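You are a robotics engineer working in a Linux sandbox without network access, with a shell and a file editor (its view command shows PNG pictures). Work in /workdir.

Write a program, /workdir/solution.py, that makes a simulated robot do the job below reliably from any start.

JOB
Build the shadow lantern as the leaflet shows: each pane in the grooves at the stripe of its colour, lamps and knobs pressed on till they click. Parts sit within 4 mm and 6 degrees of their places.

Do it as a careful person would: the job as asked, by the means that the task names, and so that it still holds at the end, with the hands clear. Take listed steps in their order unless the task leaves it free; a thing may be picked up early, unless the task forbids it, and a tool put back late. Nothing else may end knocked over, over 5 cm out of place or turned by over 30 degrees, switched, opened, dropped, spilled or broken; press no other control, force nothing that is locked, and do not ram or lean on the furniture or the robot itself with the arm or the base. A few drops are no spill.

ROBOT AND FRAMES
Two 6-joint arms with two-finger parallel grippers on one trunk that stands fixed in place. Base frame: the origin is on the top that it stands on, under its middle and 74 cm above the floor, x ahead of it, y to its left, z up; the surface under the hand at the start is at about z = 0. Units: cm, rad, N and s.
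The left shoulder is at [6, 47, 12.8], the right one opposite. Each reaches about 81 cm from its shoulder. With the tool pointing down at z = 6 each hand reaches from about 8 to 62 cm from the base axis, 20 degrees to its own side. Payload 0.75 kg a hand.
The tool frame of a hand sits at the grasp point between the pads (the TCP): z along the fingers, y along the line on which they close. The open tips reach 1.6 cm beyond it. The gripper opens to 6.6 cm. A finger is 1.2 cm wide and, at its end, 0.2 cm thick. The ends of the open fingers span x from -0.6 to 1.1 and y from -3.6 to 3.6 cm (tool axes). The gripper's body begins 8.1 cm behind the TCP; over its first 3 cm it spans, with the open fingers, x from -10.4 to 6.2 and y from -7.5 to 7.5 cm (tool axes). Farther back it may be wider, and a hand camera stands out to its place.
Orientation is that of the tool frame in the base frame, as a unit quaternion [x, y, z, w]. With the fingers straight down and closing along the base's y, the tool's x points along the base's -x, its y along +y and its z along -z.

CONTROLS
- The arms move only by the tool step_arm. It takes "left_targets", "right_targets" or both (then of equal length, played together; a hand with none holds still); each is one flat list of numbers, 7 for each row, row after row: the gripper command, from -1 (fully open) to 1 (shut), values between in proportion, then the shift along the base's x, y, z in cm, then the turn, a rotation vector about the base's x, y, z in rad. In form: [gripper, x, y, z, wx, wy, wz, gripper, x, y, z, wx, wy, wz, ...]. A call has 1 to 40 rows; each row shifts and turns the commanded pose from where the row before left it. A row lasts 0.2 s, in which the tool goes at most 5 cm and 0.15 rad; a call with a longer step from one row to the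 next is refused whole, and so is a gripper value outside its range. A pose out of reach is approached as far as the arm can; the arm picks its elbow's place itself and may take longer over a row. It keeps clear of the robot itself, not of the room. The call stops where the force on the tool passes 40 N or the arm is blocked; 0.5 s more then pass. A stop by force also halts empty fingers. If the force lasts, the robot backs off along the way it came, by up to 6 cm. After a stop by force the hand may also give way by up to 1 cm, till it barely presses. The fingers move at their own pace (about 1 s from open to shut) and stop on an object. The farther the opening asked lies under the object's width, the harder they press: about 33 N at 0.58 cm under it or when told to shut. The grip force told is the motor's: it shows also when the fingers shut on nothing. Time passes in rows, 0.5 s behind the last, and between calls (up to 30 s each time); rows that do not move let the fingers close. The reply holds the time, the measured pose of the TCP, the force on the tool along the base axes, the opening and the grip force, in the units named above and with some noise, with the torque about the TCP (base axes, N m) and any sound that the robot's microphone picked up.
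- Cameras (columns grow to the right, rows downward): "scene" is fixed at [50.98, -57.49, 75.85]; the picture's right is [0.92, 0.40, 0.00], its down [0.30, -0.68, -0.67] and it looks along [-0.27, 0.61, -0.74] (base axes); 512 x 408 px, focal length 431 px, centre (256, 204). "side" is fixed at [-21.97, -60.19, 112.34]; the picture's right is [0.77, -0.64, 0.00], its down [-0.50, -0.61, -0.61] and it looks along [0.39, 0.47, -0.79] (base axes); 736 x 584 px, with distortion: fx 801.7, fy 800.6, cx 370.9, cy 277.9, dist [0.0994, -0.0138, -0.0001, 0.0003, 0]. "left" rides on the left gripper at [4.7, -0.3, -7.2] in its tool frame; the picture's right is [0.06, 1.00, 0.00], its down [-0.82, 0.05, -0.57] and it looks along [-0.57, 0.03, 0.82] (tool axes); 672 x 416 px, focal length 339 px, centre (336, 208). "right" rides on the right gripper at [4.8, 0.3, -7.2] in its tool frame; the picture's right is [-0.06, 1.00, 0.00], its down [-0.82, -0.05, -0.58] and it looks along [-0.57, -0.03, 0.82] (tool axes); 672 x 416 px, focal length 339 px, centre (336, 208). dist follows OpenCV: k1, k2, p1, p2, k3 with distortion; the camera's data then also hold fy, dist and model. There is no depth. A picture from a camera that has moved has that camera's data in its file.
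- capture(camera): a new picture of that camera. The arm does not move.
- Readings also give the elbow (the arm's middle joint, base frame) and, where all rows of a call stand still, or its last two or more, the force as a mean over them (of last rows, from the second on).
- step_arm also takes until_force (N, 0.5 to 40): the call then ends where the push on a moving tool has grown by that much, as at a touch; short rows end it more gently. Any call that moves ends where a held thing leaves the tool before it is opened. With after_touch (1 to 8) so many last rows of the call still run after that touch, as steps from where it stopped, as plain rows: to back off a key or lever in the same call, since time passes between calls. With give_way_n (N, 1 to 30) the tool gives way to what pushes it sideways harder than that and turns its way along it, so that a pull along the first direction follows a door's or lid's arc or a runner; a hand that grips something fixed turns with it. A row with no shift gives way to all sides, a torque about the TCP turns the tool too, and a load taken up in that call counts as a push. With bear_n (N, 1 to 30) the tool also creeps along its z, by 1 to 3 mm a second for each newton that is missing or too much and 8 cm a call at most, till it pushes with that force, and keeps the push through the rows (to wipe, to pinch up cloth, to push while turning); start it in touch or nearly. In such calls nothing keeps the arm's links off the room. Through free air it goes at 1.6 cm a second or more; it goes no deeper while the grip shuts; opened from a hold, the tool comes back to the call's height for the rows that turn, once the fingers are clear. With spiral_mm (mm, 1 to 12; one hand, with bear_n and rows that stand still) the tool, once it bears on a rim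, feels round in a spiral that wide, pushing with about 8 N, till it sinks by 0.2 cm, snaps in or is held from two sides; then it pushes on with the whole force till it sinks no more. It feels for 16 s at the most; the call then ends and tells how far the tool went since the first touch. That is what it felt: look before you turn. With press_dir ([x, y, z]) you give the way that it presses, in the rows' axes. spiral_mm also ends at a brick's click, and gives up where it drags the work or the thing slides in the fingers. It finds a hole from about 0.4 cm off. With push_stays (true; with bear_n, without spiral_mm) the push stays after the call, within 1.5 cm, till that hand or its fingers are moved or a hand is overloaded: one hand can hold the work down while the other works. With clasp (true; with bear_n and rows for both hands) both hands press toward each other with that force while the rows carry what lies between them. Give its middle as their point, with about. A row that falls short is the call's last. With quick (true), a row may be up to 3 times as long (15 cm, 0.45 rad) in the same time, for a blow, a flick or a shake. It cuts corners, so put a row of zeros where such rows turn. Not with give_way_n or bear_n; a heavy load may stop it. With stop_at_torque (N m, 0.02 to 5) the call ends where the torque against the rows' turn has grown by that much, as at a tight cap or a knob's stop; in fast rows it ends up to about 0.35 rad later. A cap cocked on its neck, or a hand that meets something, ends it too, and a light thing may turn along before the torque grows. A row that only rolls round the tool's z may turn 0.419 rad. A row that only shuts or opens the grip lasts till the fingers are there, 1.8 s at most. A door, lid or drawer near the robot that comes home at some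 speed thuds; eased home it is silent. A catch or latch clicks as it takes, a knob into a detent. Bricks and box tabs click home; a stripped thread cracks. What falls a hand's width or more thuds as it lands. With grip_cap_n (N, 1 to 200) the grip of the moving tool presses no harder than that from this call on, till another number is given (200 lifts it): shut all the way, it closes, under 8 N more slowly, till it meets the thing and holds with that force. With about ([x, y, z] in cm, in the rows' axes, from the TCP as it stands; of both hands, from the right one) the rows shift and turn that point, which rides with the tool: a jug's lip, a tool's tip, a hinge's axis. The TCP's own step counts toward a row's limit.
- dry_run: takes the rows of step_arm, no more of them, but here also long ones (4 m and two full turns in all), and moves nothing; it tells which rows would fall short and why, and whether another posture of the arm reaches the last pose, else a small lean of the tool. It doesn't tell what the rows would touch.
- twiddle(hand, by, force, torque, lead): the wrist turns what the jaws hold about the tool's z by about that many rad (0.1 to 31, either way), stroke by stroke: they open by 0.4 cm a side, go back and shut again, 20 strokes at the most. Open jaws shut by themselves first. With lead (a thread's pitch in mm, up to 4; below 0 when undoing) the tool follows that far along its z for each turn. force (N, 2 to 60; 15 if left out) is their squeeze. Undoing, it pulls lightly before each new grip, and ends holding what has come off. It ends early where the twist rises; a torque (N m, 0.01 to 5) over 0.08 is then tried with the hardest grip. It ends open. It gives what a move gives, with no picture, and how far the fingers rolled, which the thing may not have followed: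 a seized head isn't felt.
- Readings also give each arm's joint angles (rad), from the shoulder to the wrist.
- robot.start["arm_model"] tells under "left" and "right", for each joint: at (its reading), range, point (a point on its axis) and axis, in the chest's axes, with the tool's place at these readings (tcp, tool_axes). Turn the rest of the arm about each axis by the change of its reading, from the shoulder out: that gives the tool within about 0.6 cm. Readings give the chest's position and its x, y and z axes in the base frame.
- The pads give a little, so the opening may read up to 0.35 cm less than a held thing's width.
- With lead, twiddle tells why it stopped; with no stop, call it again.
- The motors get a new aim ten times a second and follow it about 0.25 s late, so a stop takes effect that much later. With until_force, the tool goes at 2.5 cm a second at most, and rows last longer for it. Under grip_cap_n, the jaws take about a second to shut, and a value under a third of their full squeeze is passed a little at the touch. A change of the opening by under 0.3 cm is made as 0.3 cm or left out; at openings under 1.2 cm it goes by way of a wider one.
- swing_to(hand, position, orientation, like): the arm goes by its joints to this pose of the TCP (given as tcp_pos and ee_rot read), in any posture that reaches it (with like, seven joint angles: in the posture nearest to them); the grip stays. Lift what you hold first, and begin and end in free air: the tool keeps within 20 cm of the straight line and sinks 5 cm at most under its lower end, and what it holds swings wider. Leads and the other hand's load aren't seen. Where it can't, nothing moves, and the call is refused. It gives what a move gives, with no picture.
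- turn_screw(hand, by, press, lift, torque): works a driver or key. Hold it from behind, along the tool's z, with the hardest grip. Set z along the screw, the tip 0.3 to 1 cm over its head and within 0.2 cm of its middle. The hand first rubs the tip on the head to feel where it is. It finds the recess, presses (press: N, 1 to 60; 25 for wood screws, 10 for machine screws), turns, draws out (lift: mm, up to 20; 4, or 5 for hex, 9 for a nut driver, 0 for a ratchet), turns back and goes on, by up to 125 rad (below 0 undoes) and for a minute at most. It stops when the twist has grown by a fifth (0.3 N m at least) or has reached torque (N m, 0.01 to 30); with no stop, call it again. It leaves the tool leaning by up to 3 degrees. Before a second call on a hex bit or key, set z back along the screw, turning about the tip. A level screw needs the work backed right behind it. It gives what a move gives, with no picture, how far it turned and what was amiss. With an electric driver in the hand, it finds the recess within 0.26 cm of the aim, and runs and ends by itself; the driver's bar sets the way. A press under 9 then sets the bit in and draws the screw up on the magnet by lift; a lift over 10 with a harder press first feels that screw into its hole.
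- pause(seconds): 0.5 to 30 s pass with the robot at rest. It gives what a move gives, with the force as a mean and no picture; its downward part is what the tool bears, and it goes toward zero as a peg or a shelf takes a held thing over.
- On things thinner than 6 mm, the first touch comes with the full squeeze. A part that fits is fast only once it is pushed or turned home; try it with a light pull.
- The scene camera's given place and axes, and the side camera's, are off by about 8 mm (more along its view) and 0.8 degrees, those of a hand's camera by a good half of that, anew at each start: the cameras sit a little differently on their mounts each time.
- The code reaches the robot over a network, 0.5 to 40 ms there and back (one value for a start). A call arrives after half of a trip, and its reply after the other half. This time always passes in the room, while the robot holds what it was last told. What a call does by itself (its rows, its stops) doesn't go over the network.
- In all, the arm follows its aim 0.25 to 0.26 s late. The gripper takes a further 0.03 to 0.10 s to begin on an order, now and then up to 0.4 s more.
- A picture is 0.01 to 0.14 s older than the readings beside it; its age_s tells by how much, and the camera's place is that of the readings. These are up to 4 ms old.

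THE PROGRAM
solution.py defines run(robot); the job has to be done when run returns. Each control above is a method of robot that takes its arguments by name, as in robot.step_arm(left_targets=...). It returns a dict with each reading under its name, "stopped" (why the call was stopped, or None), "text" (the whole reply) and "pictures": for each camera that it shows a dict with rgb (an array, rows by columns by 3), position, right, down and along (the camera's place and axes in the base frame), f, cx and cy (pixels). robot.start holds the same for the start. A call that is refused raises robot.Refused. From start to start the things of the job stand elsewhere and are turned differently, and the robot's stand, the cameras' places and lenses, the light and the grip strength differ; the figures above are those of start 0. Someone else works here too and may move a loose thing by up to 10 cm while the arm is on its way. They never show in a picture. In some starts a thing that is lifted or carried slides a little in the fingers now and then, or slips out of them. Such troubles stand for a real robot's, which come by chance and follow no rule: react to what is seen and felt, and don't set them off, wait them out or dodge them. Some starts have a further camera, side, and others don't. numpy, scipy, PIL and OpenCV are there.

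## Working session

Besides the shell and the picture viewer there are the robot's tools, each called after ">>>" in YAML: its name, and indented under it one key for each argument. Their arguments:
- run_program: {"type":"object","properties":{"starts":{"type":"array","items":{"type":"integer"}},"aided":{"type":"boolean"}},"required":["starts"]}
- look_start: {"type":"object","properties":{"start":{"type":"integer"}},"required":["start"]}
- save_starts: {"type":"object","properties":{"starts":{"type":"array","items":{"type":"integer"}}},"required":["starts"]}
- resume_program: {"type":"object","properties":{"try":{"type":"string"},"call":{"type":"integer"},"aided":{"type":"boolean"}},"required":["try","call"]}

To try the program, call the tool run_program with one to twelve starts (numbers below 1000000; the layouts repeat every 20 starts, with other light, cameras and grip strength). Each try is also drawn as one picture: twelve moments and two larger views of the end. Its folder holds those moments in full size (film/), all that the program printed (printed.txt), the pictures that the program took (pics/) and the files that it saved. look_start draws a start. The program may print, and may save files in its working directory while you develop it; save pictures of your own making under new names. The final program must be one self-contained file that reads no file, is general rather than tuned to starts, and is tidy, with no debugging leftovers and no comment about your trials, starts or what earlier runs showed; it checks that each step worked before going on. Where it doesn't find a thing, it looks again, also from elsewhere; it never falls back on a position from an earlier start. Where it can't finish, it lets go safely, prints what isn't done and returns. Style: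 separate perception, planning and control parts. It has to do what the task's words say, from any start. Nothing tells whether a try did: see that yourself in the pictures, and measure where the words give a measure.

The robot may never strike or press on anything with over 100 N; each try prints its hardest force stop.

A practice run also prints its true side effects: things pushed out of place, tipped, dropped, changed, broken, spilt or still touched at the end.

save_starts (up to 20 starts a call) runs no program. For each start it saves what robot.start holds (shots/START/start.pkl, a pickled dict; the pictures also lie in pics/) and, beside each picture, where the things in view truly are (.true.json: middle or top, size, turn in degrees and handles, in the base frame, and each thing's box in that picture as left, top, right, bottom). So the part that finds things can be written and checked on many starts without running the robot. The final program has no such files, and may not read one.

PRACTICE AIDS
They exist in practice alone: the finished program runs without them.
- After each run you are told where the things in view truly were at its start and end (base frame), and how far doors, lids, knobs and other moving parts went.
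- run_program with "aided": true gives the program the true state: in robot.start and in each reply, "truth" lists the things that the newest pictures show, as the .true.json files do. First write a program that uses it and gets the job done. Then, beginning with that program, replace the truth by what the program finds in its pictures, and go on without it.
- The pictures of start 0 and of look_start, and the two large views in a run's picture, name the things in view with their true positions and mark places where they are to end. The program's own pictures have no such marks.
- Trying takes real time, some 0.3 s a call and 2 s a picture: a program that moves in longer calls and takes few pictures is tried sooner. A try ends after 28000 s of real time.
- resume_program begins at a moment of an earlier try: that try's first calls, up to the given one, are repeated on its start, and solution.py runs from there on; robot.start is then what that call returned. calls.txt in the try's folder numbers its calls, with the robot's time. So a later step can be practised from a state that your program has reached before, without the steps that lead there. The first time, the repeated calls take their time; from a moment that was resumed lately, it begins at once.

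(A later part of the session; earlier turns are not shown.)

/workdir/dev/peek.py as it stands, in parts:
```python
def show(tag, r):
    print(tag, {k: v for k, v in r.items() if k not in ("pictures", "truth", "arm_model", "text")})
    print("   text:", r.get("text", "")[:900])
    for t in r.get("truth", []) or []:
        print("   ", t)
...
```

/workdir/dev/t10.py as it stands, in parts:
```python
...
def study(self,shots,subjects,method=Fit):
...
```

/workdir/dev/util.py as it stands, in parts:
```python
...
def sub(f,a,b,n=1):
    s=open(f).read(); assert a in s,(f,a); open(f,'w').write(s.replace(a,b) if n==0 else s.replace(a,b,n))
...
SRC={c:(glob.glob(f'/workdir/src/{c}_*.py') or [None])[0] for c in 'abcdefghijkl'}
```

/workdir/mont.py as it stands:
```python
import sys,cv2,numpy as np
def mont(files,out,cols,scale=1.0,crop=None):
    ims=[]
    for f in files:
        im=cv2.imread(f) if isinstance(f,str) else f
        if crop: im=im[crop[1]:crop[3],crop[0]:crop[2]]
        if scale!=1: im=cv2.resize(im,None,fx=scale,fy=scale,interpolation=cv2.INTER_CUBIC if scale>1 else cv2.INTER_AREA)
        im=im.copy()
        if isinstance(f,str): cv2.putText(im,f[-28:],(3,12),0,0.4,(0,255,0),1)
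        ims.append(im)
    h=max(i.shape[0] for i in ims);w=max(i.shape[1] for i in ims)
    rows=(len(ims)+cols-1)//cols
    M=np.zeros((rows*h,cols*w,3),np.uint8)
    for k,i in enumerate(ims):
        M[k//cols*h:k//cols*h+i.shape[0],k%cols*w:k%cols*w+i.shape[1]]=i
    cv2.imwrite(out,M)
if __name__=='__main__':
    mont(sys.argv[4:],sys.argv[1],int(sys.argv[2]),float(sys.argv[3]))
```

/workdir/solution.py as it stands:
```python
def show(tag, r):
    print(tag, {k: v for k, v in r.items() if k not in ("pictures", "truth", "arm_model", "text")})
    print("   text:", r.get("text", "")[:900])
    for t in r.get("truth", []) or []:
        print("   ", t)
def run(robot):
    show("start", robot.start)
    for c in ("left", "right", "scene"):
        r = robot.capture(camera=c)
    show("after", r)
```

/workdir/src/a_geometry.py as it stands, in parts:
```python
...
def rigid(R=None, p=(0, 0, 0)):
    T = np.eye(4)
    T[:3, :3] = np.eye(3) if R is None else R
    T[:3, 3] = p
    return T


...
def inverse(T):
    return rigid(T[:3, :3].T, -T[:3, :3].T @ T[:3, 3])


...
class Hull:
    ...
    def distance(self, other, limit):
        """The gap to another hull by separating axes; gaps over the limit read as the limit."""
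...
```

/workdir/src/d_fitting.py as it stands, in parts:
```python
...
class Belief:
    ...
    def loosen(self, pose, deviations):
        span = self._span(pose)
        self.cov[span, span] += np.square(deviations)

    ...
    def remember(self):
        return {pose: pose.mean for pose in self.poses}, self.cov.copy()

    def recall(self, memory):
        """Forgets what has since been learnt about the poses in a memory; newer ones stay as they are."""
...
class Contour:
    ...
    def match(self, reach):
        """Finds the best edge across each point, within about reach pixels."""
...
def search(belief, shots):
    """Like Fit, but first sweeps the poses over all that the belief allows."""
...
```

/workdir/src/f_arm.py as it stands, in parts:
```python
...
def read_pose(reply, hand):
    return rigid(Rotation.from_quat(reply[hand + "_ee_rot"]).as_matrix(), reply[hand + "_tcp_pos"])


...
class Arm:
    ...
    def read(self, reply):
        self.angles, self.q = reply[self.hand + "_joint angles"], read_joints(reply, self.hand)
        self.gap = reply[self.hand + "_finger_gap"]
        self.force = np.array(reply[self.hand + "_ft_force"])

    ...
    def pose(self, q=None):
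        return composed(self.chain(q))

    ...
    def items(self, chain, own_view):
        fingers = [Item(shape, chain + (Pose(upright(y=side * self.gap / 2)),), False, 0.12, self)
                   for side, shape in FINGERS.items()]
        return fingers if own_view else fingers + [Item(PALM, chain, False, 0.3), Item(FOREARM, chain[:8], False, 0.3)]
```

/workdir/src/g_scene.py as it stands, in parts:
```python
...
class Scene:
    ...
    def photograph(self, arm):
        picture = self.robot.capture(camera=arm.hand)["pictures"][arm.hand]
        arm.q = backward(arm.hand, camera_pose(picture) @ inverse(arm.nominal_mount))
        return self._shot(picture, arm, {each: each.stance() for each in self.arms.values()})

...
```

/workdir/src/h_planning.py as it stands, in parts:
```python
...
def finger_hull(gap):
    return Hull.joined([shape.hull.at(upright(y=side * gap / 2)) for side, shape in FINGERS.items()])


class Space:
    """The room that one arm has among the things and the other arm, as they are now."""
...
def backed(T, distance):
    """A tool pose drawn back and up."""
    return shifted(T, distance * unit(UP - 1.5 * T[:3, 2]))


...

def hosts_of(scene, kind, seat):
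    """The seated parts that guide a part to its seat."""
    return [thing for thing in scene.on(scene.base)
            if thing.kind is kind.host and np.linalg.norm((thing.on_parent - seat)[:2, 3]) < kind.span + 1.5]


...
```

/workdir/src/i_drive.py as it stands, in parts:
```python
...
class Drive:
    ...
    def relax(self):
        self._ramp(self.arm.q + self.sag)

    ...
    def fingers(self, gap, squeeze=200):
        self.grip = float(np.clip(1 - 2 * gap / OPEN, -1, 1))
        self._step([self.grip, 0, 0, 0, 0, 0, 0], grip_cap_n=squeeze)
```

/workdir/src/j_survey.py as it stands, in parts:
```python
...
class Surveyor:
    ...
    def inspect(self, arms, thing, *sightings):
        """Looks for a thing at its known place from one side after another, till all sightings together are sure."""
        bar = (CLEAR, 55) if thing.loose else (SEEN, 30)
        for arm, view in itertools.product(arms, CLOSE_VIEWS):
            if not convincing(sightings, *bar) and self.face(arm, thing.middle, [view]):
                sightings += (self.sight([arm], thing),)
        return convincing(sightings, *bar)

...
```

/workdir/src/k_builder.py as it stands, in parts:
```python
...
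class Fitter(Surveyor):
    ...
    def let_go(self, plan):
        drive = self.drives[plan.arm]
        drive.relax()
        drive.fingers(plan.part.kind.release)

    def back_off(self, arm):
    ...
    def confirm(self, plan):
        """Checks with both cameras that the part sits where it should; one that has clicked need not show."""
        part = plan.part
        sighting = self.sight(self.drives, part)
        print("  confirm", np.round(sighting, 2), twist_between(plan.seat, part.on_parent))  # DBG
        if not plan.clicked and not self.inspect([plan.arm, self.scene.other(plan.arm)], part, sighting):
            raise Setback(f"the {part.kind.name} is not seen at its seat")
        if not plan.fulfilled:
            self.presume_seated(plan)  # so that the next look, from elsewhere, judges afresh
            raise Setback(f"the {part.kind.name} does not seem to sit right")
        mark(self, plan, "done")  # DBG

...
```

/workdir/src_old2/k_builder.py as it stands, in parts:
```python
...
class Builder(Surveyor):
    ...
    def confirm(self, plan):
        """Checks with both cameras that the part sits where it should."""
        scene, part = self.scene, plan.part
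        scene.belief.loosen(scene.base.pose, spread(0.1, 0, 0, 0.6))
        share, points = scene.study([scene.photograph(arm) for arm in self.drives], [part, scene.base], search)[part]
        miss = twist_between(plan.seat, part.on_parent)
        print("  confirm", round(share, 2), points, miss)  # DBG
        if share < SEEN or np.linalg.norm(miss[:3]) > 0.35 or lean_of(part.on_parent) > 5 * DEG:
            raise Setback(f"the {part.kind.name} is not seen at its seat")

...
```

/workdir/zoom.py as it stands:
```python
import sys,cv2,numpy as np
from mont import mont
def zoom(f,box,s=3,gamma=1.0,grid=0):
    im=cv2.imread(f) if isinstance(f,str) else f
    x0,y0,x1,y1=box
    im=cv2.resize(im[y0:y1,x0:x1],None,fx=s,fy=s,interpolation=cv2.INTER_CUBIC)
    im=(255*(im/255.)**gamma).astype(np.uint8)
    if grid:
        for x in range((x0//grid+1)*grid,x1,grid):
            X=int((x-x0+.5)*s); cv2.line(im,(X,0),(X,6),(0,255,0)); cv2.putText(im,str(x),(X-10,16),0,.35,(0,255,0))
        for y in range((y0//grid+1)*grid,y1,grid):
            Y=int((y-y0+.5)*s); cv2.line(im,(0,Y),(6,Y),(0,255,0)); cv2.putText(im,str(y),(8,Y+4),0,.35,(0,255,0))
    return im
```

```bash
cd /workdir && cp old/final_a.py solution.py && cat dev/rp.py && cat dev/build.py && cat dev/harness.py 2>/dev/null | head -120; ls dev; ls runs | tail -60 | tr '\n' ' '; ls runs/035_start* | head -30
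```

```text
# rp.py RUN [patch]: exact replay of a logged try with the sources in SRCDIR; logs the strain of each accepted fit
from util import *
import io,contextlib,time,inspect as _insp
src=os.environ.get('SRCDIR','src')
for f in sorted(glob.glob(f'/workdir/{src}/*.py')): exec(compile(open(f).read(),f,'exec'),globals())
exec(compile(open('/workdir/dev/harness.py').read(),'harness','exec'),globals())
exec(open('/workdir/dev/x_fault.py').read().split('@experiment')[0],globals())
class Exact(Replay):
    n=0; first=0; clock=0
    def _next(s,name):
        e=s.log[s.k]; assert e[1]==name,(s.k,e[1],name); s.k+=1; s.n=s.k; s.truth=e[3].get('truth') or s.truth; return e[3]
    def step_arm(s,**kw): return s._next('step_arm')
    def swing_to(s,**kw): return s._next('swing_to')
    def capture(s,camera):
        assert s.log[s.k][1]=='capture',s.k
        r=Replay.capture(s,camera); s.n=s.k; s.truth=r.get('truth') or s.truth; return r
class Refused(Exception): pass
Exact.Refused=Refused
def mark(*a): pass
rec=[]; _acc=Belief.accept
def accept(self,fit):
    fr=[f.function for f in _insp.stack()[1:6]]; n=14*6+12
    arm=np.r_[0:96]; t=fit.twists[arm]; a=t@np.linalg.solve(self.cov[np.ix_(arm,arm)],t)
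    rec.append((robot.n,fr[1],fr[2],fit.strain,a,sum(len(c) for c in fit.contours),sorted({getattr(getattr(c.item.owner,'kind',None),'name','arm') for c in fit.contours}))); _acc(self,fit)
Belief.accept=accept
if __name__=='__main__':
  for run_ in sys.argv[1:]:
    robot=Exact(run_); _ROBOT[:]=[robot]; rec.clear(); t=time.time(); buf=io.StringIO()
    try:
        with contextlib.redirect_stdout(buf): (Faulty if 'FAULT' in open(f'runs/{run_}/out.txt').read() else Builder)(robot).build()
    except BaseException as e: print('ended',repr(e))
    print(run_,robot.k,len(robot.log),time.time()-t); pickle.dump(rec,open(f'/tmp/rp_{run_}.pkl','wb'))
import sys,glob
s=''.join(open(f).read() for f in sorted(glob.glob('/workdir/src/*.py')))
for x in sys.argv[1:]: s+='\n\n'+open(f'/workdir/dev/{x}.py').read()
open('/workdir/solution.py','w').write(s); compile(s,'solution.py','exec'); print(len(s.splitlines()),'lines')
# ---- development harness (appended to the program for practice runs only)
import pickle as _pk, time as _time, traceback as _tb, sys as _sys, io as _io, os as _os
np.set_printoptions(linewidth=200, suppress=True, precision=3)
class Logged:
    def __init__(s, robot):
        s.r=robot; s.start=robot.start; s.Refused=robot.Refused; s.log=[]; s.n=0; s.first=0; s.clock=0; s.truth={}; s.note(robot.start)
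    def note(s,rep):
        for t in rep.get('truth') or []: pass
        if rep.get('truth'): s.truth=rep['truth']
    def __getattr__(s,name):
        f=getattr(s.r,name)
        def call(**kw):
            rep=f(**kw); s.n+=1; s.note(rep); s.last=rep; s.clock=rep.get('clock',s.clock)
            r=dict(rep); r['pictures']={c:{k:v for k,v in p.items() if k!='rgb'} for c,p in (rep.get('pictures') or {}).items()}
            s.log.append((s.n,name,kw,r)); return rep
        return call
    def save(s):
        st=dict(s.start); st['pictures']={c:{k:v for k,v in p.items() if k!='rgb'} for c,p in (st.get('pictures') or {}).items()}
        _pk.dump((st,s.log),open('log.pkl','wb'))
def _consts():
    return {n:v for n,v in globals().items() if isinstance(v,(Kind,Stand,Shape,type)) and not n.startswith('_')}
def dump_state(obj,robot,name):
    ids={id(v):n for n,v in _consts().items() if not isinstance(v,type) or v.__module__==Kind.__module__}
    class P(_pk.Pickler):
        def persistent_id(s,o):
            return 'robot' if o is robot else ids.get(id(o))
    with open(name,'wb') as f: P(f).dump(obj)
def load_state(name,robot):
    class U(_pk.Unpickler):
        def persistent_load(s,n): return robot if n=='robot' else globals().get(n,Builder)
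    return U(open(name,'rb')).load()
_ROBOT=[]
def CALLS(): return _ROBOT[0].n if _ROBOT else 0
def extra(rep):
    import re
    return [l for l in rep['text'].split('\n') if not re.match(r'(left|right)(_| joints allow)|clock|chest|stops so far',l)]
def tr(robot,name,at=None):
    c=[t for t in robot.truth if name in t['name']]
    if at is not None: c=sorted(c,key=lambda t:np.linalg.norm(np.array(t['centre'])-at))[:1]
    return [(t['centre'],t['foot_top_z'],t['yaw'],t['tilt']) for t in c]
def experiment(body):
    def run(robot):
        robot=Logged(robot); _ROBOT[:]=[robot]; t=_time.time(); so=_sys.stdout; _sys.stdout=open('out.txt','w',buffering=1)
        try: body(robot)
        except Exception: print(_tb.format_exc())
        _sys.stdout=so; print('time',_time.time()-t); robot.save()
    return run
def mark(job,plan,what):
    robot=job.scene.robot; part=plan.part; n=robot.n+robot.first
    print('  ==',what,'call',n,'clock',robot.clock,'true',tr(robot,part.kind.name.split()[-1],part.middle),'mine',part.middle,'base',[b[::2] for b in tr(robot,'base')],job.scene.base.T[:3,3],'drag',(1e3*job.drives[plan.arm].drag).round())
    dump_state((job,plan),robot,f's{n}.pkl')
def resumed(robot,run,call):
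    robot.first=call; r=load_state(f'/workdir/runs/{run}/s{call}.pkl',robot); r[0].__class__=Builder; return r
def remaining(job):
    sc=job.scene
    return [(k,s) for k,s in job.agenda() if not any(t.kind is k and np.linalg.norm((t.on_parent-s)[:3,3])<1.5 for t in sc.on(sc.base))]
E.pkl
a1.py
a2.py
a4.py
a5.py
a6.py
aim.py
brief.sh
build.py
c1.pkl
c1.py
c2.py
c3.py
c4.py
c5.py
c6.py
calls.py
cov.py
dr.py
e1.py
e2.py
e3.py
e4.py
ent.py
ev.py
evd.py
evs.py
evv.sh
f1.py
final.py
hand.py
harness.py
j1.py
j2.py
jm.py
k1.py
k2.py
k3.py
k4.py
k5.py
k6.py
k7.py
kin.py
lastpics.py
m1.pkl
m1.py
m2.py
m3.py
m4.py
m_base.py
m_finger.py
meas.py
mid.py
p
p1.py
p2.py
p3.py
part.sh
peek.py
r1.py
r2.py
rp.py
s2.py
sag.py
sh.py
sum.py
t1.py
t10.py
t11.py
t12.py
t13.py
t2.py
t3.py
t4.py
t5.py
t6.py
t7.py
t8.py
t9.py
tailrun.sh
tt.py
util.py
v1.py
v2.py
v3.py
v4.py
v5.py
x_exp.py
x_fault.py
x_hand.py
x_id.py
x_id2.py
x_show.py
x_slot.py
x_survey.py
x_sw.py
xlib.py
030_start413 030_start414 030_start416 030_start417 030_start418 030_start419 031_start0 032_start501 032_start503 032_start505 032_start508 032_start510 032_start511 032_start514 032_start516 032_start517 032_start519 033_start602 033_start604 033_start606 033_start609 033_start612 033_start615 034_start700 034_start701 034_start702 034_start703 034_start704 034_start705 034_start706 034_start707 034_start708 034_start709 035_start630 035_start631 035_start633 035_start635 035_start637 035_start639 036_start633 036_start639 036_start642 036_start644 036_start646 037_start650 037_start651 037_start652 037_start653 038_start710 038_start711 038_start712 038_start713 038_start714 038_start715 038_start716 038_start717 038_start718 038_start719 039_start711 040_start711 runs/035_start630:
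calls.txt
film
film.png
log.pkl
out.txt
pics
printed.txt
s103.pkl
s120.pkl
s137.pkl
s155.pkl
s172.pkl
s188.pkl
s207.pkl
s224.pkl
s245.pkl
s264.pkl
s281.pkl
s292.pkl
s309.pkl
s328.pkl
s344.pkl
s366.pkl
s388.pkl
s413.pkl
s431.pkl
s456.pkl
s495.pkl
s523.pkl
```

```bash
cd /workdir && cmp solution.py old/final_a.py && echo "final in place"; cat dev/util.py | head -40; cat dev/x_exp.py; ls runs/*/log.pkl | wc -l; sed -n '1,60p' runs/033_start602/out.txt | cut -c1-170 | tail -32
```

```text
final in place
import sys,glob,json,pickle,re,os
import numpy as np, cv2
np.set_printoptions(linewidth=200,suppress=True,precision=3)
sys.path[:0]=['/workdir/dev','/workdir']
from mont import mont
from zoom import zoom
def load_src(g,upto='z'):
    for f in sorted(glob.glob('/workdir/src/*.py')):
        if os.path.basename(f)[0]<=upto: exec(compile(open(f).read(),f,'exec'),g)
def picfile(f):
    j=json.load(open(f[:-4]+'.json')); j['rgb']=cv2.imread(f)[...,::-1]; return j
def camT(p):
    R=np.array([p['right'],p['down'],p['along']]).T; u,_,v=np.linalg.svd(R); T=np.eye(4); T[:3,:3]=u@v; T[:3,3]=p['position']; return T
def sub(f,a,b,n=1):
    s=open(f).read(); assert a in s,(f,a); open(f,'w').write(s.replace(a,b) if n==0 else s.replace(a,b,n))
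def overlay(shot,fit,s=2,box=None,gamma=.7,hull=False):
    im=cv2.resize(shot.rgb[...,::-1].astype(np.uint8),None,fx=s,fy=s,interpolation=cv2.INTER_CUBIC); im=(255*(im/255.)**gamma).astype(np.uint8)
    for c in (fit.contours if hasattr(fit,'contours') else fit):
        if c.shot is not shot: continue
        T=shot.placed[c.item]; px=shot.pixels(c.points@T[:3,:3].T+T[:3,3])
        for u,h in zip(px,c.hits()):
            cv2.circle(im,(int((u[0]+.5)*s*8-4),int((u[1]+.5)*s*8-4)),7,(0,255,0) if h>.3 else (255,0,255),-1,cv2.LINE_AA,3)
    if box is not None: im=im[max(0,int(box[1]*s)):int(box[3]*s),max(0,int(box[0]*s)):int(box[2]*s)]
    return im
class Replay:
    """serves a logged try: exact=True call by call, else the readings just before each next picture"""
    Refused=Exception
    def __init__(s,run,exact=False,first=0):
        s.dir=glob.glob(f'/workdir/runs/{run}')[0]; s.start,s.log=pickle.load(open(s.dir+'/log.pkl','rb')); s.k=first; s.exact=exact
        s.files=sorted(f for f in glob.glob(s.dir+'/pics/*.png') if not os.path.basename(f).startswith('000_')); s.files.sort(key=lambda f:int(os.path.basename(f).split('_')[0]))
        caps=[i for i,e in enumerate(s.log) if e[1]=='capture']; s.file=dict(zip(caps,s.files[len(s.files)-len(caps):])); s.truth=s.start.get('truth')
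    def nextcap(s):
        while s.log[s.k][1]!='capture': s.k+=1
    def step_arm(s,**kw):
        if s.exact: s.k+=1; return s.log[s.k-1][3]
        j=s.k
        while j<len(s.log) and s.log[j][1]!='capture': j+=1
        while s.log[j-1][1]=='capture': j-=1
        return s.log[j-1][3]
    def capture(s,camera):
@experiment
def run(robot):
    print(_os.getcwd()); Builder(robot).build()
97
      text ['head pan, tilt: [-0.145, 1.075]']
      text ['head pan, tilt: [-0.145, 1.075]']
left fingers [ 0.99 96.  ] [-0.278 -0.031  0.694  0.007  0.005  0.002]
left base [  0.99 440.  ]
      text ['head pan, tilt: [-0.145, 1.075]']
left fingers [ 0.91 96.  ] [-0.28  -0.025  0.693  0.008  0.006  0.002]
left base [  0.92 369.  ]
      text ['head pan, tilt: [-0.145, 1.075]']
left fingers [ 0.94 96.  ] [-0.279 -0.025  0.693  0.008  0.005  0.002]
left base [  0.97 424.  ]
      text ['head pan, tilt: [-0.145, 1.075]']
      text ['head pan, tilt: [-0.145, 1.075]']
      text ['head pan, tilt: [-0.145, 1.075]']
      text ['head pan, tilt: [-0.145, 1.075]']
      text ['head pan, tilt: [-0.145, 1.075]']
      text ['head pan, tilt: [-0.145, 1.075]']
    post rack [39.8 17.4] 0.66 0.95 3052
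       [('post', array([  0.96, 658.  ])), ('post', array([  0.93, 554.  ])), ('post', array([  0.99, 589.  ])), ('post', array([  0.97, 634.  ]))]
    top frame [25.  12.8] 0.83 0.95 890
    knob [24.7 21.7] 0.86 0.9 134
    knob [24.7 25.9] 0.84 0.92 131
    knob [19.  21.7] 0.84 0.95 118
    knob [18.7 25.9] 0.83 0.95 133
!! FAULT lamp [-1.5 -4.6  0. ] call 38
lamp right tilt 5 cost 0.6 [1.76 0.   2.87]
      text ['head pan, tilt: [-0.145, 1.075]']
      text ['head pan, tilt: [-0.145, 1.075]']
      text ['head pan, tilt: [-0.145, 1.075]']
      jump 5/10  spot right lamp [[0.02, 46.0]] [ 16.662 -28.125   1.777]
      text ['head pan, tilt: [-0.145, 1.075]']
      jump 2/9  spot right lamp [[0.22, 32.0]] [ 16.662 -28.125   1.777]
Setback: the lamp is not where it was.
```

```bash
cd /workdir && cat > dev/t14.py <<'EOF'
# sideways spring of the read tool pose at each release, by kind
from util import *
for f in sorted(glob.glob('/workdir/src/*.py')): exec(compile(open(f).read(),f,'exec'),globals())
import collections
out=collections.defaultdict(list)
for f in sorted(glob.glob('/workdir/runs/03[0-7]_*/log.pkl')+glob.glob('/workdir/runs/02[6-9]_*/log.pkl')):
    st,log=pickle.load(open(f,'rb')); steps=[e for e in log if e[1]=='step_arm']
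    for k in range(3,len(steps)):
        n,_,kw,r=steps[k]; hand='left' if 'left_targets' in kw else 'right'; rows=kw[hand+'_targets']
        p=steps[k-1][3]; pp=steps[k-2][3]
        if len(rows)==7 and p[hand+'_finger_force']>1 and r[hand+'_finger_gap']>p[hand+'_finger_gap']+0.3:
            A,B,C=(read_pose(x,hand) for x in (pp,p,r)); z=B[2,3]; g=p[hand+'_finger_gap']
            name='pane' if g<0.6 else 'spindle' if g<1.2 and z>8 else 'lamp' if z<8 and g<1.5 else 'drum/wheel' if g>4 else 'knob' if z>15.6 and g<1.8 else 'post' if g<1.8 else 'frame'
            pt=np.r_[PINCH,1]
            out[name].append(((inverse(A)@B@pt-pt)[1],(inverse(B)@C@pt-pt)[1],r[hand+'_finger_gap'],f.split('/')[-2],n))
for name,v in out.items():
    a=np.array([x[:3] for x in v]); print(name,len(v),'relax |y| mm p50/90/max',(10*np.percentile(abs(a[:,0]),[50,90,100])).round(1),'open',(10*np.percentile(abs(a[:,1]),[50,90,99,100])).round(1),'gap',a[:,2].mean().round(2), max(v,key=lambda x:abs(x[1]))[3:])
EOF
dev/p dev/t14.py
```

```text
post 251 relax |y| mm p50/90/max [0.1 0.3 0.6] open [0.1 0.5 1.  1.9] gap 2.72 ('030_start418', 267)
pane 245 relax |y| mm p50/90/max [0.2 0.9 2.3] open [ 0.2  1.1 12.  13.3] gap 1.42 ('030_start417', 635)
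frame 56 relax |y| mm p50/90/max [0.2 0.5 0.7] open [0.1 0.4 0.7 0.8] gap 3.18 ('027_start312', 543)
knob 216 relax |y| mm p50/90/max [0.2 0.6 1.5] open [0.1 0.6 1.2 2.9] gap 2.72 ('030_start407', 575)
lamp 123 relax |y| mm p50/90/max [0.1 0.3 0.6] open [0.2 0.7 1.2 1.3] gap 2.37 ('027_start303', 188)
spindle 61 relax |y| mm p50/90/max [0.1 0.2 0.5] open [0.1 0.5 0.9 1.1] gap 2.23 ('032_start505', 154)
drum/wheel 126 relax |y| mm p50/90/max [0.2 0.4 1. ] open [0.1 0.5 0.8 1.2] gap 6.59 ('032_start508', 168)
```

```bash
cd /workdir && cat > dev/t15.py <<'EOF'
from util import *
import collections
res=collections.defaultdict(list)
for f in sorted(glob.glob('/workdir/runs/03[0-7]_*/out.txt')):
    kind=None; lines=open(f).read().split('\n'); last=''
    for l in lines:
        m=re.match(r'(lamp|spindle|drum|vane wheel|post|red pane|yellow pane|top frame|knob) (left|right) tilt',l)
        if m: kind=m.group(1)
        if 'spot' in l: last=l
        m=re.search(r'confirm \[\s*([\d.]+)\s+([\d.]+)\s*\] \[(.*)\]',l)
        if m:
            al=re.search(r'\[\[.*\]\]',last)
            res[kind].append((float(m.group(1)),float(m.group(2)),np.linalg.norm([float(x) for x in m.group(3).split()][:3]),f.split('/')[-2],eval(al.group(0)) if al else None))
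for k,v in res.items():
    a=np.array([x[:3] for x in v]); print(k,len(v),'share p1/5/50',np.percentile(a[:,0],[0,5,50]).round(2),'points',np.percentile(a[:,1],[0,5,50]),'off',np.percentile(a[:,2],[50,95,100]).round(2),'unconvincing',((a[:,0]<.55)|(a[:,1]<30)).sum())
for x in res['knob']:
    if x[0]<.6 or x[1]<40: print(x[:4],x[4][:1],x[4][14:])
fr=np.array([x[4][14] for x in res['knob'] if x[4] and len(x[4])>14]); print('frame at knob confirm',np.percentile(fr[:,0],[0,1,5,50]),np.percentile(fr[:,1],[0,5,50]))
EOF
dev/p dev/t15.py; grep -n "def squashed" -A14 src/b_shapes.py; grep -n "def search" -A32 src/d_fitting.py | sed -n 1,110p; cat dev/t7.py | head -60
```

```text
lamp 102 share p1/5/50 [0.65 0.75 0.94] points [53.  61.1 77. ] off [0.05 0.07 0.1 ] unconvincing 0
spindle 51 share p1/5/50 [0.89 0.91 0.95] points [140.  142.5 153. ] off [0.04 0.06 0.08] unconvincing 0
drum 51 share p1/5/50 [0.91 0.92 0.94] points [210.  240.5 296. ] off [0.07 0.09 0.1 ] unconvincing 0
vane wheel 51 share p1/5/50 [0.34 0.8  0.9 ] points [174. 177. 223.] off [0.08 0.11 0.13] unconvincing 1
post 199 share p1/5/50 [0.72 0.86 0.94] points [129.  173.3 321. ] off [0.03 0.06 0.11] unconvincing 0
yellow pane 95 share p1/5/50 [0.17 0.55 0.85] points [ 53.   68.4 104. ] off [0.13 0.28 0.59] unconvincing 5
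red pane 95 share p1/5/50 [0.4  0.47 0.68] points [56.  64.7 98. ] off [0.14 0.23 0.81] unconvincing 11
top frame 45 share p1/5/50 [0.57 0.64 0.77] points [315.  394.8 442. ] off [0.07 0.11 0.13] unconvincing 0
knob 172 share p1/5/50 [0.68 0.79 0.89] points [35. 59. 68.] off [0.04 0.08 0.29] unconvincing 0
(0.77, 35.0, np.float64(0.03269556544854363), '035_start635') [[0.98, 251.0]] [[0.85, 251.0], [0.92, 37.0], [0.77, 35.0], [0.94, 35.0]]
frame at knob confirm [0.   0.   0.6  0.73] [  0.   36.7 294.5]
131:    def squashed(self, share):
132-        """The shape pressed along its y to that share of its width."""
133-        shape = copy.copy(self)
134-        shape.scale = np.array([1 + 0.2 * (1 - share), share, 1])
135-        return shape
289:def search(belief, shots):
290-    """Like Fit, but first sweeps the poses over all that the belief allows."""
291-    contours = contours_of(shots, gap=8)
292-    if not contours:
293-        return Fit(belief, shots, (1.5,))
294-    values, vectors = np.linalg.eigh(belief.cov)
295-    root = vectors * np.sqrt(values.clip(0))
296-    flows = [c.flow() @ (belief.sensitivity(c.shot.chain, c.item.chain) @ root) for c in contours]
297-    across = np.concatenate([np.einsum("nj,njk->nk", c.normal, flow) for c, flow in zip(contours, flows)])
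298-    _, sizes, ways = np.linalg.svd(across / np.sqrt(len(across)), full_matrices=False)
299-    sizes, ways = sizes[:4], ways[:4]
300-    pitch = 2.2
301-    while np.prod(2 * (3 * sizes // pitch) + 1) > 9000:
302-        pitch *= 1.1
303-    grid = [np.arange(-(3 * size // pitch), 3 * size // pitch + 1) * pitch / max(size, 1e-6) for size in sizes]
304-    trials = np.array(list(itertools.product(*grid)))
305-    trials = trials[np.linalg.norm(trials, axis=1) < 3.3]
306-    support = -0.5 * np.square(trials).sum(1)
307-    for contour, flow in zip(contours, flows):
308-        at = contour.pixel[:, None] + (flow @ ways.T @ trials.T).transpose(0, 2, 1)
309-        support += (contour.support(at, max(2, pitch * 0.7)) * contour.shot.inside(at, 0)).sum(0)
310-    fits = []
311-    while len(fits) < 3 and np.isfinite(support.max()):
312-        k = support.argmax()
313-        fits.append(Fit(belief, shots, (max(5, pitch * 1.5), 3), root @ (ways.T @ trials[k])))
314-        taken = np.linalg.norm((trials - trials[k]) * sizes, axis=1) < 2.2 * pitch
315-        support[taken | (support < 0.7 * support[k])] = -np.inf
316-    return Fit(belief, shots, (3, 2, 1.5), max(fits, key=lambda fit: fit.score).twists)
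317-
318-
319:def search_from(pose, twists, belief, shots):
320-    """Like search, but begun anew with one pose moved by each of these twists; the best beginning stays."""
321-    results = []
322-    for T in [nudged(pose.mean, twist) for twist in twists]:
323-        pose.T = pose.mean = T
324-        results.append((search(belief, shots), T))
325-    fit, pose.mean = max(results, key=lambda result: result[0].score)
326-    belief.revert()
327-    return fit
328-
329-
330:def search_with_jumps(jumps, belief, shots):
331-    """Like search, but where the shots speak for it, poses may have jumped: each by its deviations in jumps.
332-
333-    A jump earns nothing by merely bringing more edges into view.
334-    """
335-    best = search(belief, shots)
336-    for pose, deviations in jumps.items():
337-        share, points = best.share_beyond(pose)
338-        needed, cov = 7 + 0.06 * points, belief.cov.copy()
339-        if (1 - share) * points < needed and best.strain < JUMP_STRAIN:
340-            continue
341-        belief.loosen(pose, deviations)
342-        jumped = search(belief, shots)
343-        share, points_then = jumped.share_beyond(pose)
344-        gain = jumped.score - best.score - share * max(0, points_then - 1.15 * points)
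345-        print("      jump%s %.0f/%.0f" % ("!" * int(gain > needed or min(gain, best.strain - jumped.strain) > JUMP_STRAIN), gain, needed), end="")  # DBG
346-        if gain > needed or min(gain, best.strain - jumped.strain) > JUMP_STRAIN:
347-            best = jumped
348-        else:
349-            belief.cov = cov
350-    return best
351-
352-
353-def sweep(shots, shape, rest, period, area, pitch):
354-    """Where in the area a shape may be in its resting pose, by the shots' edges: (x, y, yaw), the best first."""
355-    reach = np.linalg.norm(apply(rest, shape.corners)[:, :2], axis=1).max()
356-    yaws = np.linspace(0, period, int(period * reach / pitch / 1.3) + 1, endpoint=False)
357-    tile = int(8 / pitch)
358-    xs, ys = (low + pitch * np.arange(-((low - high) // (pitch * tile)) * tile) for low, high in area)
359-    votes, counts = np.zeros((2, len(xs), len(ys), len(yaws)))
360-    for shot in shots:
361-        shot.freeze()
362-        rows, columns = np.mgrid[0:shot.size[1]:4, 0:shot.size[0]:4]
from util import *; load_all(globals())
import time,traceback
exec(open('dev/t3.py').read().split("if __name__")[0].split('\n',1)[1])
# kinematic rehearsal of the whole job: perfect arms, no pictures
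def mark(*a): pass
def _play(self,legs,free,slack=True):
    self.arm.q=legs[-1][-1]; self.rows=getattr(self,'rows',0)+sum(map(len,legs))
Drive._play=_play; Drive._anchor=Drive.learn=lambda s:None; Drive.relax=lambda s:None
def _push(s,*a): s.sounds.append('snap')
Drive.push=_push
def _fingers(s,gap,squeeze=200): s.arm.gap=gap or CUR.width-.1
Drive.fingers=_fingers
Scene.photograph=lambda s,arm: s._shot(arm.lens,arm,{e:e.stance() for e in s.arms.values()})
def _study(s,shots,subjects,method=None):
    s.stage(shots,subjects); b=s.belief; I=np.zeros_like(b.cov); n={t:0 for t in subjects}
    for c in contours_of(shots):
        link=b.sensitivity(c.shot.chain,c.item.chain); I+=link.T@c.evidence(np.full(len(c),.8))[0]@link; n[c.item.owner]+=len(c)
    b.cov=b.informed(I); return {t:(1.0*(k>0),k) for t,k in n.items()}
Scene.study=_study
def rehearse(n,verbose=False):
    global CUR
    sc=true_scene(n); job=Builder(sc.robot); job.scene=sc; arms=list(sc.arms.values()); job.drives={a:Drive(None,a,arms) for a in arms}
    out=[]; so=sys.stdout; t0=time.time()
    for a in arms: job.rest(a); sc.study([sc.photograph(a)],[sc.base,a])
    for kind,seat in job.agenda():
        CUR=kind; buf=_io.StringIO(); sys.stdout=buf
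        try:
            job.plan=None; job.install(kind,seat); d=re.findall(r'doubt ([\d.]+)',buf.getvalue()); out.append(f"{kind.name[:2]}{len(d)}:{d[-1][1:4]}"+'!'*buf.getvalue().count('no way'))
        except Setback as e:
            out.append(f'[{kind.name}: {e} @{[f.name for f in traceback.extract_tb(e.__traceback__)][2:4]}]')
            if verbose: sys.stdout=so; print(buf.getvalue()); return job
            part=next((t for a in arms for t in sc.on(a)),None) or next(t for t in sc.things if t.kind is kind and t.parent is not sc.base)
            sc.put(part,seat,spread(.05,.05,.2,.3),sc.base); job.seated.append(part)
            for a in arms: a.q=viewpoint(a,job.site(),0,28,43)
        sys.stdout=so
        if os.environ.get('V'): print(*[l for l in buf.getvalue().splitlines() if re.search(os.environ['V'],l)],sep='\n')
    print(n,sc.base.T[:2,3],round(np.degrees(yaw_of(sc.base.T))),' '.join(out),round(time.time()-t0),flush=True)
if __name__=='__main__':
    for n in map(int,sys.argv[1:]): rehearse(n)
```

```bash
cd /workdir && rm -rf src_old7 && cp -r src src_old7 && sed -n '40,80p' dev/util.py && grep -n "def remember" -A22 src/d_fitting.py && dev/p - <<'EOF'
from util import *
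sub(SRC['h'],'''def hosts_of(scene, kind, seat):''','''def widest_release(scene, plan):
    """How far the fingers may open from the held part without closing in on anything else."""
    kind, T = plan.part.kind, plan.arm.pose()
    fixed = Space(scene, plan.arm, [plan.part], alone=True).fixed

    def room(gap):
        return min(finger_hull(gap).at(backed(T, way)).distance(fixed, 0.9) for way in (0, 2))

    gaps, needed = np.arange(min(OPEN, kind.width + 3), kind.release, -0.3), 0.8 * room(kind.release)
    return next((gap for gap in gaps if room(gap) > needed > 0), kind.release)


def hosts_of(scene, kind, seat):''')
sub(SRC['k'],'''        drive = self.drives[plan.arm]
        drive.relax()
        drive.fingers(plan.part.kind.release)
''','''        """Opens wide: the hand may spring aside once it is free, and a finger that rubs would lift the part."""
        drive = self.drives[plan.arm]
        drive.relax()
        drive.fingers(widest_release(self.scene, plan))
        self.spring(plan)  # DBG

    def spring(self, plan):  # DBG
        scene, part = self.scene, plan.part; shots = [scene.photograph(plan.arm)]  # DBG
        mem, before, soft = scene.belief.remember(), part.on_parent, part.kind.soft; part.kind.soft = False  # DBG
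        scene.belief.loosen(part.pose, np.array([.3, .4, .15, .01, .01, .01]))  # DBG
        found = scene.study(shots, [part], search)[part]  # DBG
        print("  spring", part.kind.name, "gap", plan.arm.gap, np.round(found, 2), (part.pose.T - rigid(None, PINCH))[:3, 3], (part.on_parent - before)[:3, 3])  # DBG
        scene.belief.recall(mem); part.kind.soft = soft  # DBG
''')
sub(SRC['k'],'''"""Checks with both cameras that the part sits where it should; one that has clicked need not show."""''','''"""Checks with both cameras that the part sits where it should."""''')
sub(SRC['k'],"if not plan.clicked and not self.inspect([plan.arm","if not self.inspect([plan.arm")
sub(SRC['k'],'''        if not plan.fulfilled:
            self.presume_seated''','''        if not part.sits_right:
            self.presume_seated''')
EOF
grep -h "push " runs/03[0-7]_*/out.txt | awk '{print $2}' | sort -n | uniq -c; grep -h "^!!" runs/03[0-7]_*/out.txt | grep -v FAULT | sed 's/call.*//' | sort | uniq -c | sort -rn | head -20
```

```text
    def capture(s,camera):
        s.nextcap(); rep=s.log[s.k][3]; assert camera in rep['pictures'],('camera differs',s.k)
        p=dict(rep['pictures'][camera]); p['rgb']=cv2.imread(s.file[s.k])[...,::-1]; s.k+=1; s.lastfile=s.file[s.k-1]
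        return dict(rep,pictures={camera:p})
def load_all(g):
    load_src(g); exec(compile(open('/workdir/dev/harness.py').read(),'harness','exec'),g)
def plot(panels,out='v/a.png',cols=3,W=440,H=340):
    """panels: list of (title,[(x,y,line),...])"""
    ims=[]; C=[(0,0,220),(220,0,0),(0,150,0),(0,150,220),(200,0,200),(0,0,0),(150,150,0)]
    for title,series in panels:
        im=np.full((H,W,3),255,np.uint8); X=np.concatenate([np.ravel(s[0]) for s in series]); Y=np.concatenate([np.ravel(s[1]) for s in series])
        lo=np.array([X.min(),Y.min()],float); hi=np.array([X.max(),Y.max()],float); m=(hi-lo)*.04+1e-9; lo-=m; hi+=m
        f=lambda x,y:(int(40+(x-lo[0])/(hi[0]-lo[0])*(W-45)),int(H-20-(y-lo[1])/(hi[1]-lo[1])*(H-35)))
        for k in (0,1):
            st=10**np.floor(np.log10((hi[k]-lo[k])/2.5)); st*=1 if (hi[k]-lo[k])/st<10 else 2 if (hi[k]-lo[k])/st<18 else 5
            for v in np.arange(np.ceil(lo[k]/st),hi[k]/st)*st:
                a,b=(f(v,lo[1]),f(v,hi[1])) if k==0 else (f(lo[0],v),f(hi[0],v)); cv2.line(im,a,b,(225,225,225))
                cv2.putText(im,'%g'%round(v,6),(a[0]-10,H-5) if k==0 else (0,a[1]+4),0,.38,(0,0,0))
        for s,c in zip(series,C*9):
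            P=[f(x,y) for x,y in zip(np.ravel(s[0]),np.ravel(s[1]))]
            for p in P: cv2.circle(im,p,2,c,-1)
            if len(s)>2 and s[2]:
                for p,q in zip(P,P[1:]): cv2.line(im,p,q,c,1,cv2.LINE_AA)
        cv2.putText(im,title,(45,12),0,.45,(0,0,0)); ims.append(im)
    mont(ims,out,cols)
def fused(rep,h,g):
    T=g['read_pose'](rep,h); j=np.delete(rep[h+'_joint angles'],2)*((-1,1,1,-1,1,-1) if h=='left' else 1); F=g['forward'](h,j); J=g['jacobian'](h,j,F[:3,3])
    w=np.array([100]*3+[1000]*3); r=np.r_[T[:3,3]-F[:3,3],g['rotvec'](T[:3,:3]@F[:3,:3].T)]
    A=J*w[:,None]; return j+np.linalg.solve(A.T@A+np.eye(6)/.00055**2,A.T@(r*w))
def between(f,a,b,new):
    s=open(f).read(); i=s.index(a); j=s.index(b,i) if b else len(s); open(f,'w').write(s[:i]+new+s[j:])
SRC={c:(glob.glob(f'/workdir/src/{c}_*.py') or [None])[0] for c in 'abcdefghijkl'}
84:    def remember(self):
85-        return {pose: pose.mean for pose in self.poses}, self.cov.copy()
86-
87-    def recall(self, memory):
88-        """Forgets what has since been learnt about the poses in a memory; newer ones stay as they are."""
89-        means, cov = memory
90-        kept = [pose for pose in means if pose in self.poses]
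91-        then = np.concatenate([6 * list(means).index(pose) + np.arange(6) for pose in kept])
92-        now = np.concatenate([self._span(pose) for pose in kept])
93-        self.cov[now] = self.cov[:, now] = 0
94-        self.cov[np.ix_(now, now)] = cov[np.ix_(then, then)]
95-        for pose in kept:
96-            pose.T = pose.mean = means[pose]
97-
98-
99-class Item:
100-    """A shape at the end of a chain of poses. It is fitted, or it only hides others."""
101-
102-    def __init__(self, shape, chain, fitted=True, margin=0.1, owner=None):
103-        self.shape, self.chain, self.fitted, self.margin, self.owner = shape, tuple(chain), fitted, margin, owner
104-
105-    @property
106-    def T(self):
    274 10
    273 15
    231 20
    159 25
     74 30
     11 35
     14 !! the knob is not where it was 
     14 !! the base is not where it was 
     12 !! the lamp is not where it was 
      8 !! the vane wheel is not where it was 
      8 !! the fingers missed the knob 
      7 !! the yellow pane is not seen over its seat 
      5 !! the yellow pane is no longer seen in the fingers 
      5 !! the red pane is not where it was 
      5 !! the post is nowhere to be seen 
      5 !! the post is not where it was 
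      5 !! no grasp of the knob suits its seat 
      5 !! a straight move is beyond the left arm's reach 
      5 !! a pose is beyond the right arm's reach 
      4 !! the yellow pane is not where it was 
      4 !! the left arm was stopped (None) 
      4 !! no grasp of the yellow pane suits its seat 
      3 !! the spindle is not where it was 
      3 !! the red pane does not sit right 
      3 !! the knob does not find its seat 
      3 !! the fingers missed the vane wheel 
```

```bash
cd /workdir && (V='spring' timeout 550 dev/p dev/t7.py 11 3 2>&1 | cut -c1-150 | awk '/spring/{printf "%s %s %s %s | ",$2,$3,$4,$5; next}{print "\n" $0}')
```

```text
lamp gap 4.4 [ | lamp gap 4.4 [ | spindle gap 4.2 [ | drum gap 6.6 [ | vane wheel gap 6.6 | post gap 4.76 [ | post gap 4.76 [ | post gap 4.76 [ | post gap 4.76 [ | yellow pane gap 1.8000000000000007 | red pane gap 1.5000000000000009 | red pane gap 1.5000000000000009 | yellow pane gap 1.5000000000000009 | top frame gap 3.16 | knob gap 4.7 [ | knob gap 4.7 [ | knob gap 4.7 [ | knob gap 4.7 [ | 
11 [22.1 -0.6] -98 la3:.02 la3:.02 sp3:.02 dr4:.06 va5:.07 po3:.03 po3:.02 po3:.03 po3:.02 ye5:.05 re5:.04 re5:.04 ye5:.06 to5:.04 kn4:.04 kn3:.06 kn3
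lamp gap 4.4 [ | lamp gap 4.4 [ | spindle gap 4.2 [ | drum gap 6.6 [ | vane wheel gap 6.6 | post gap 3.5600000000000005 [ | post gap 4.76 [ | post gap 4.76 [ | post gap 4.76 [ | red pane gap 1.8000000000000007 | yellow pane gap 1.3 | yellow pane gap 1.5000000000000009 | red pane gap 1.5000000000000009 | top frame gap 3.360000000000001 | knob gap 4.7 [ | knob gap 4.7 [ | knob gap 4.7 [ | knob gap 4.7 [ | 
3 [36.1 -0.7] 0 la3:.02 la3:.02 sp3:.02 dr4:.07 va5:.06 po5:.02 po4:.03 po3:.03 po3:.02 re6:.07 ye5:.06 ye5:.04 re5:.08 to5:.05 kn3:.04 kn3:.04 kn3:.0
```

```bash
cd /workdir && python3 dev/build.py harness x_exp
```

```text
2449 lines
```

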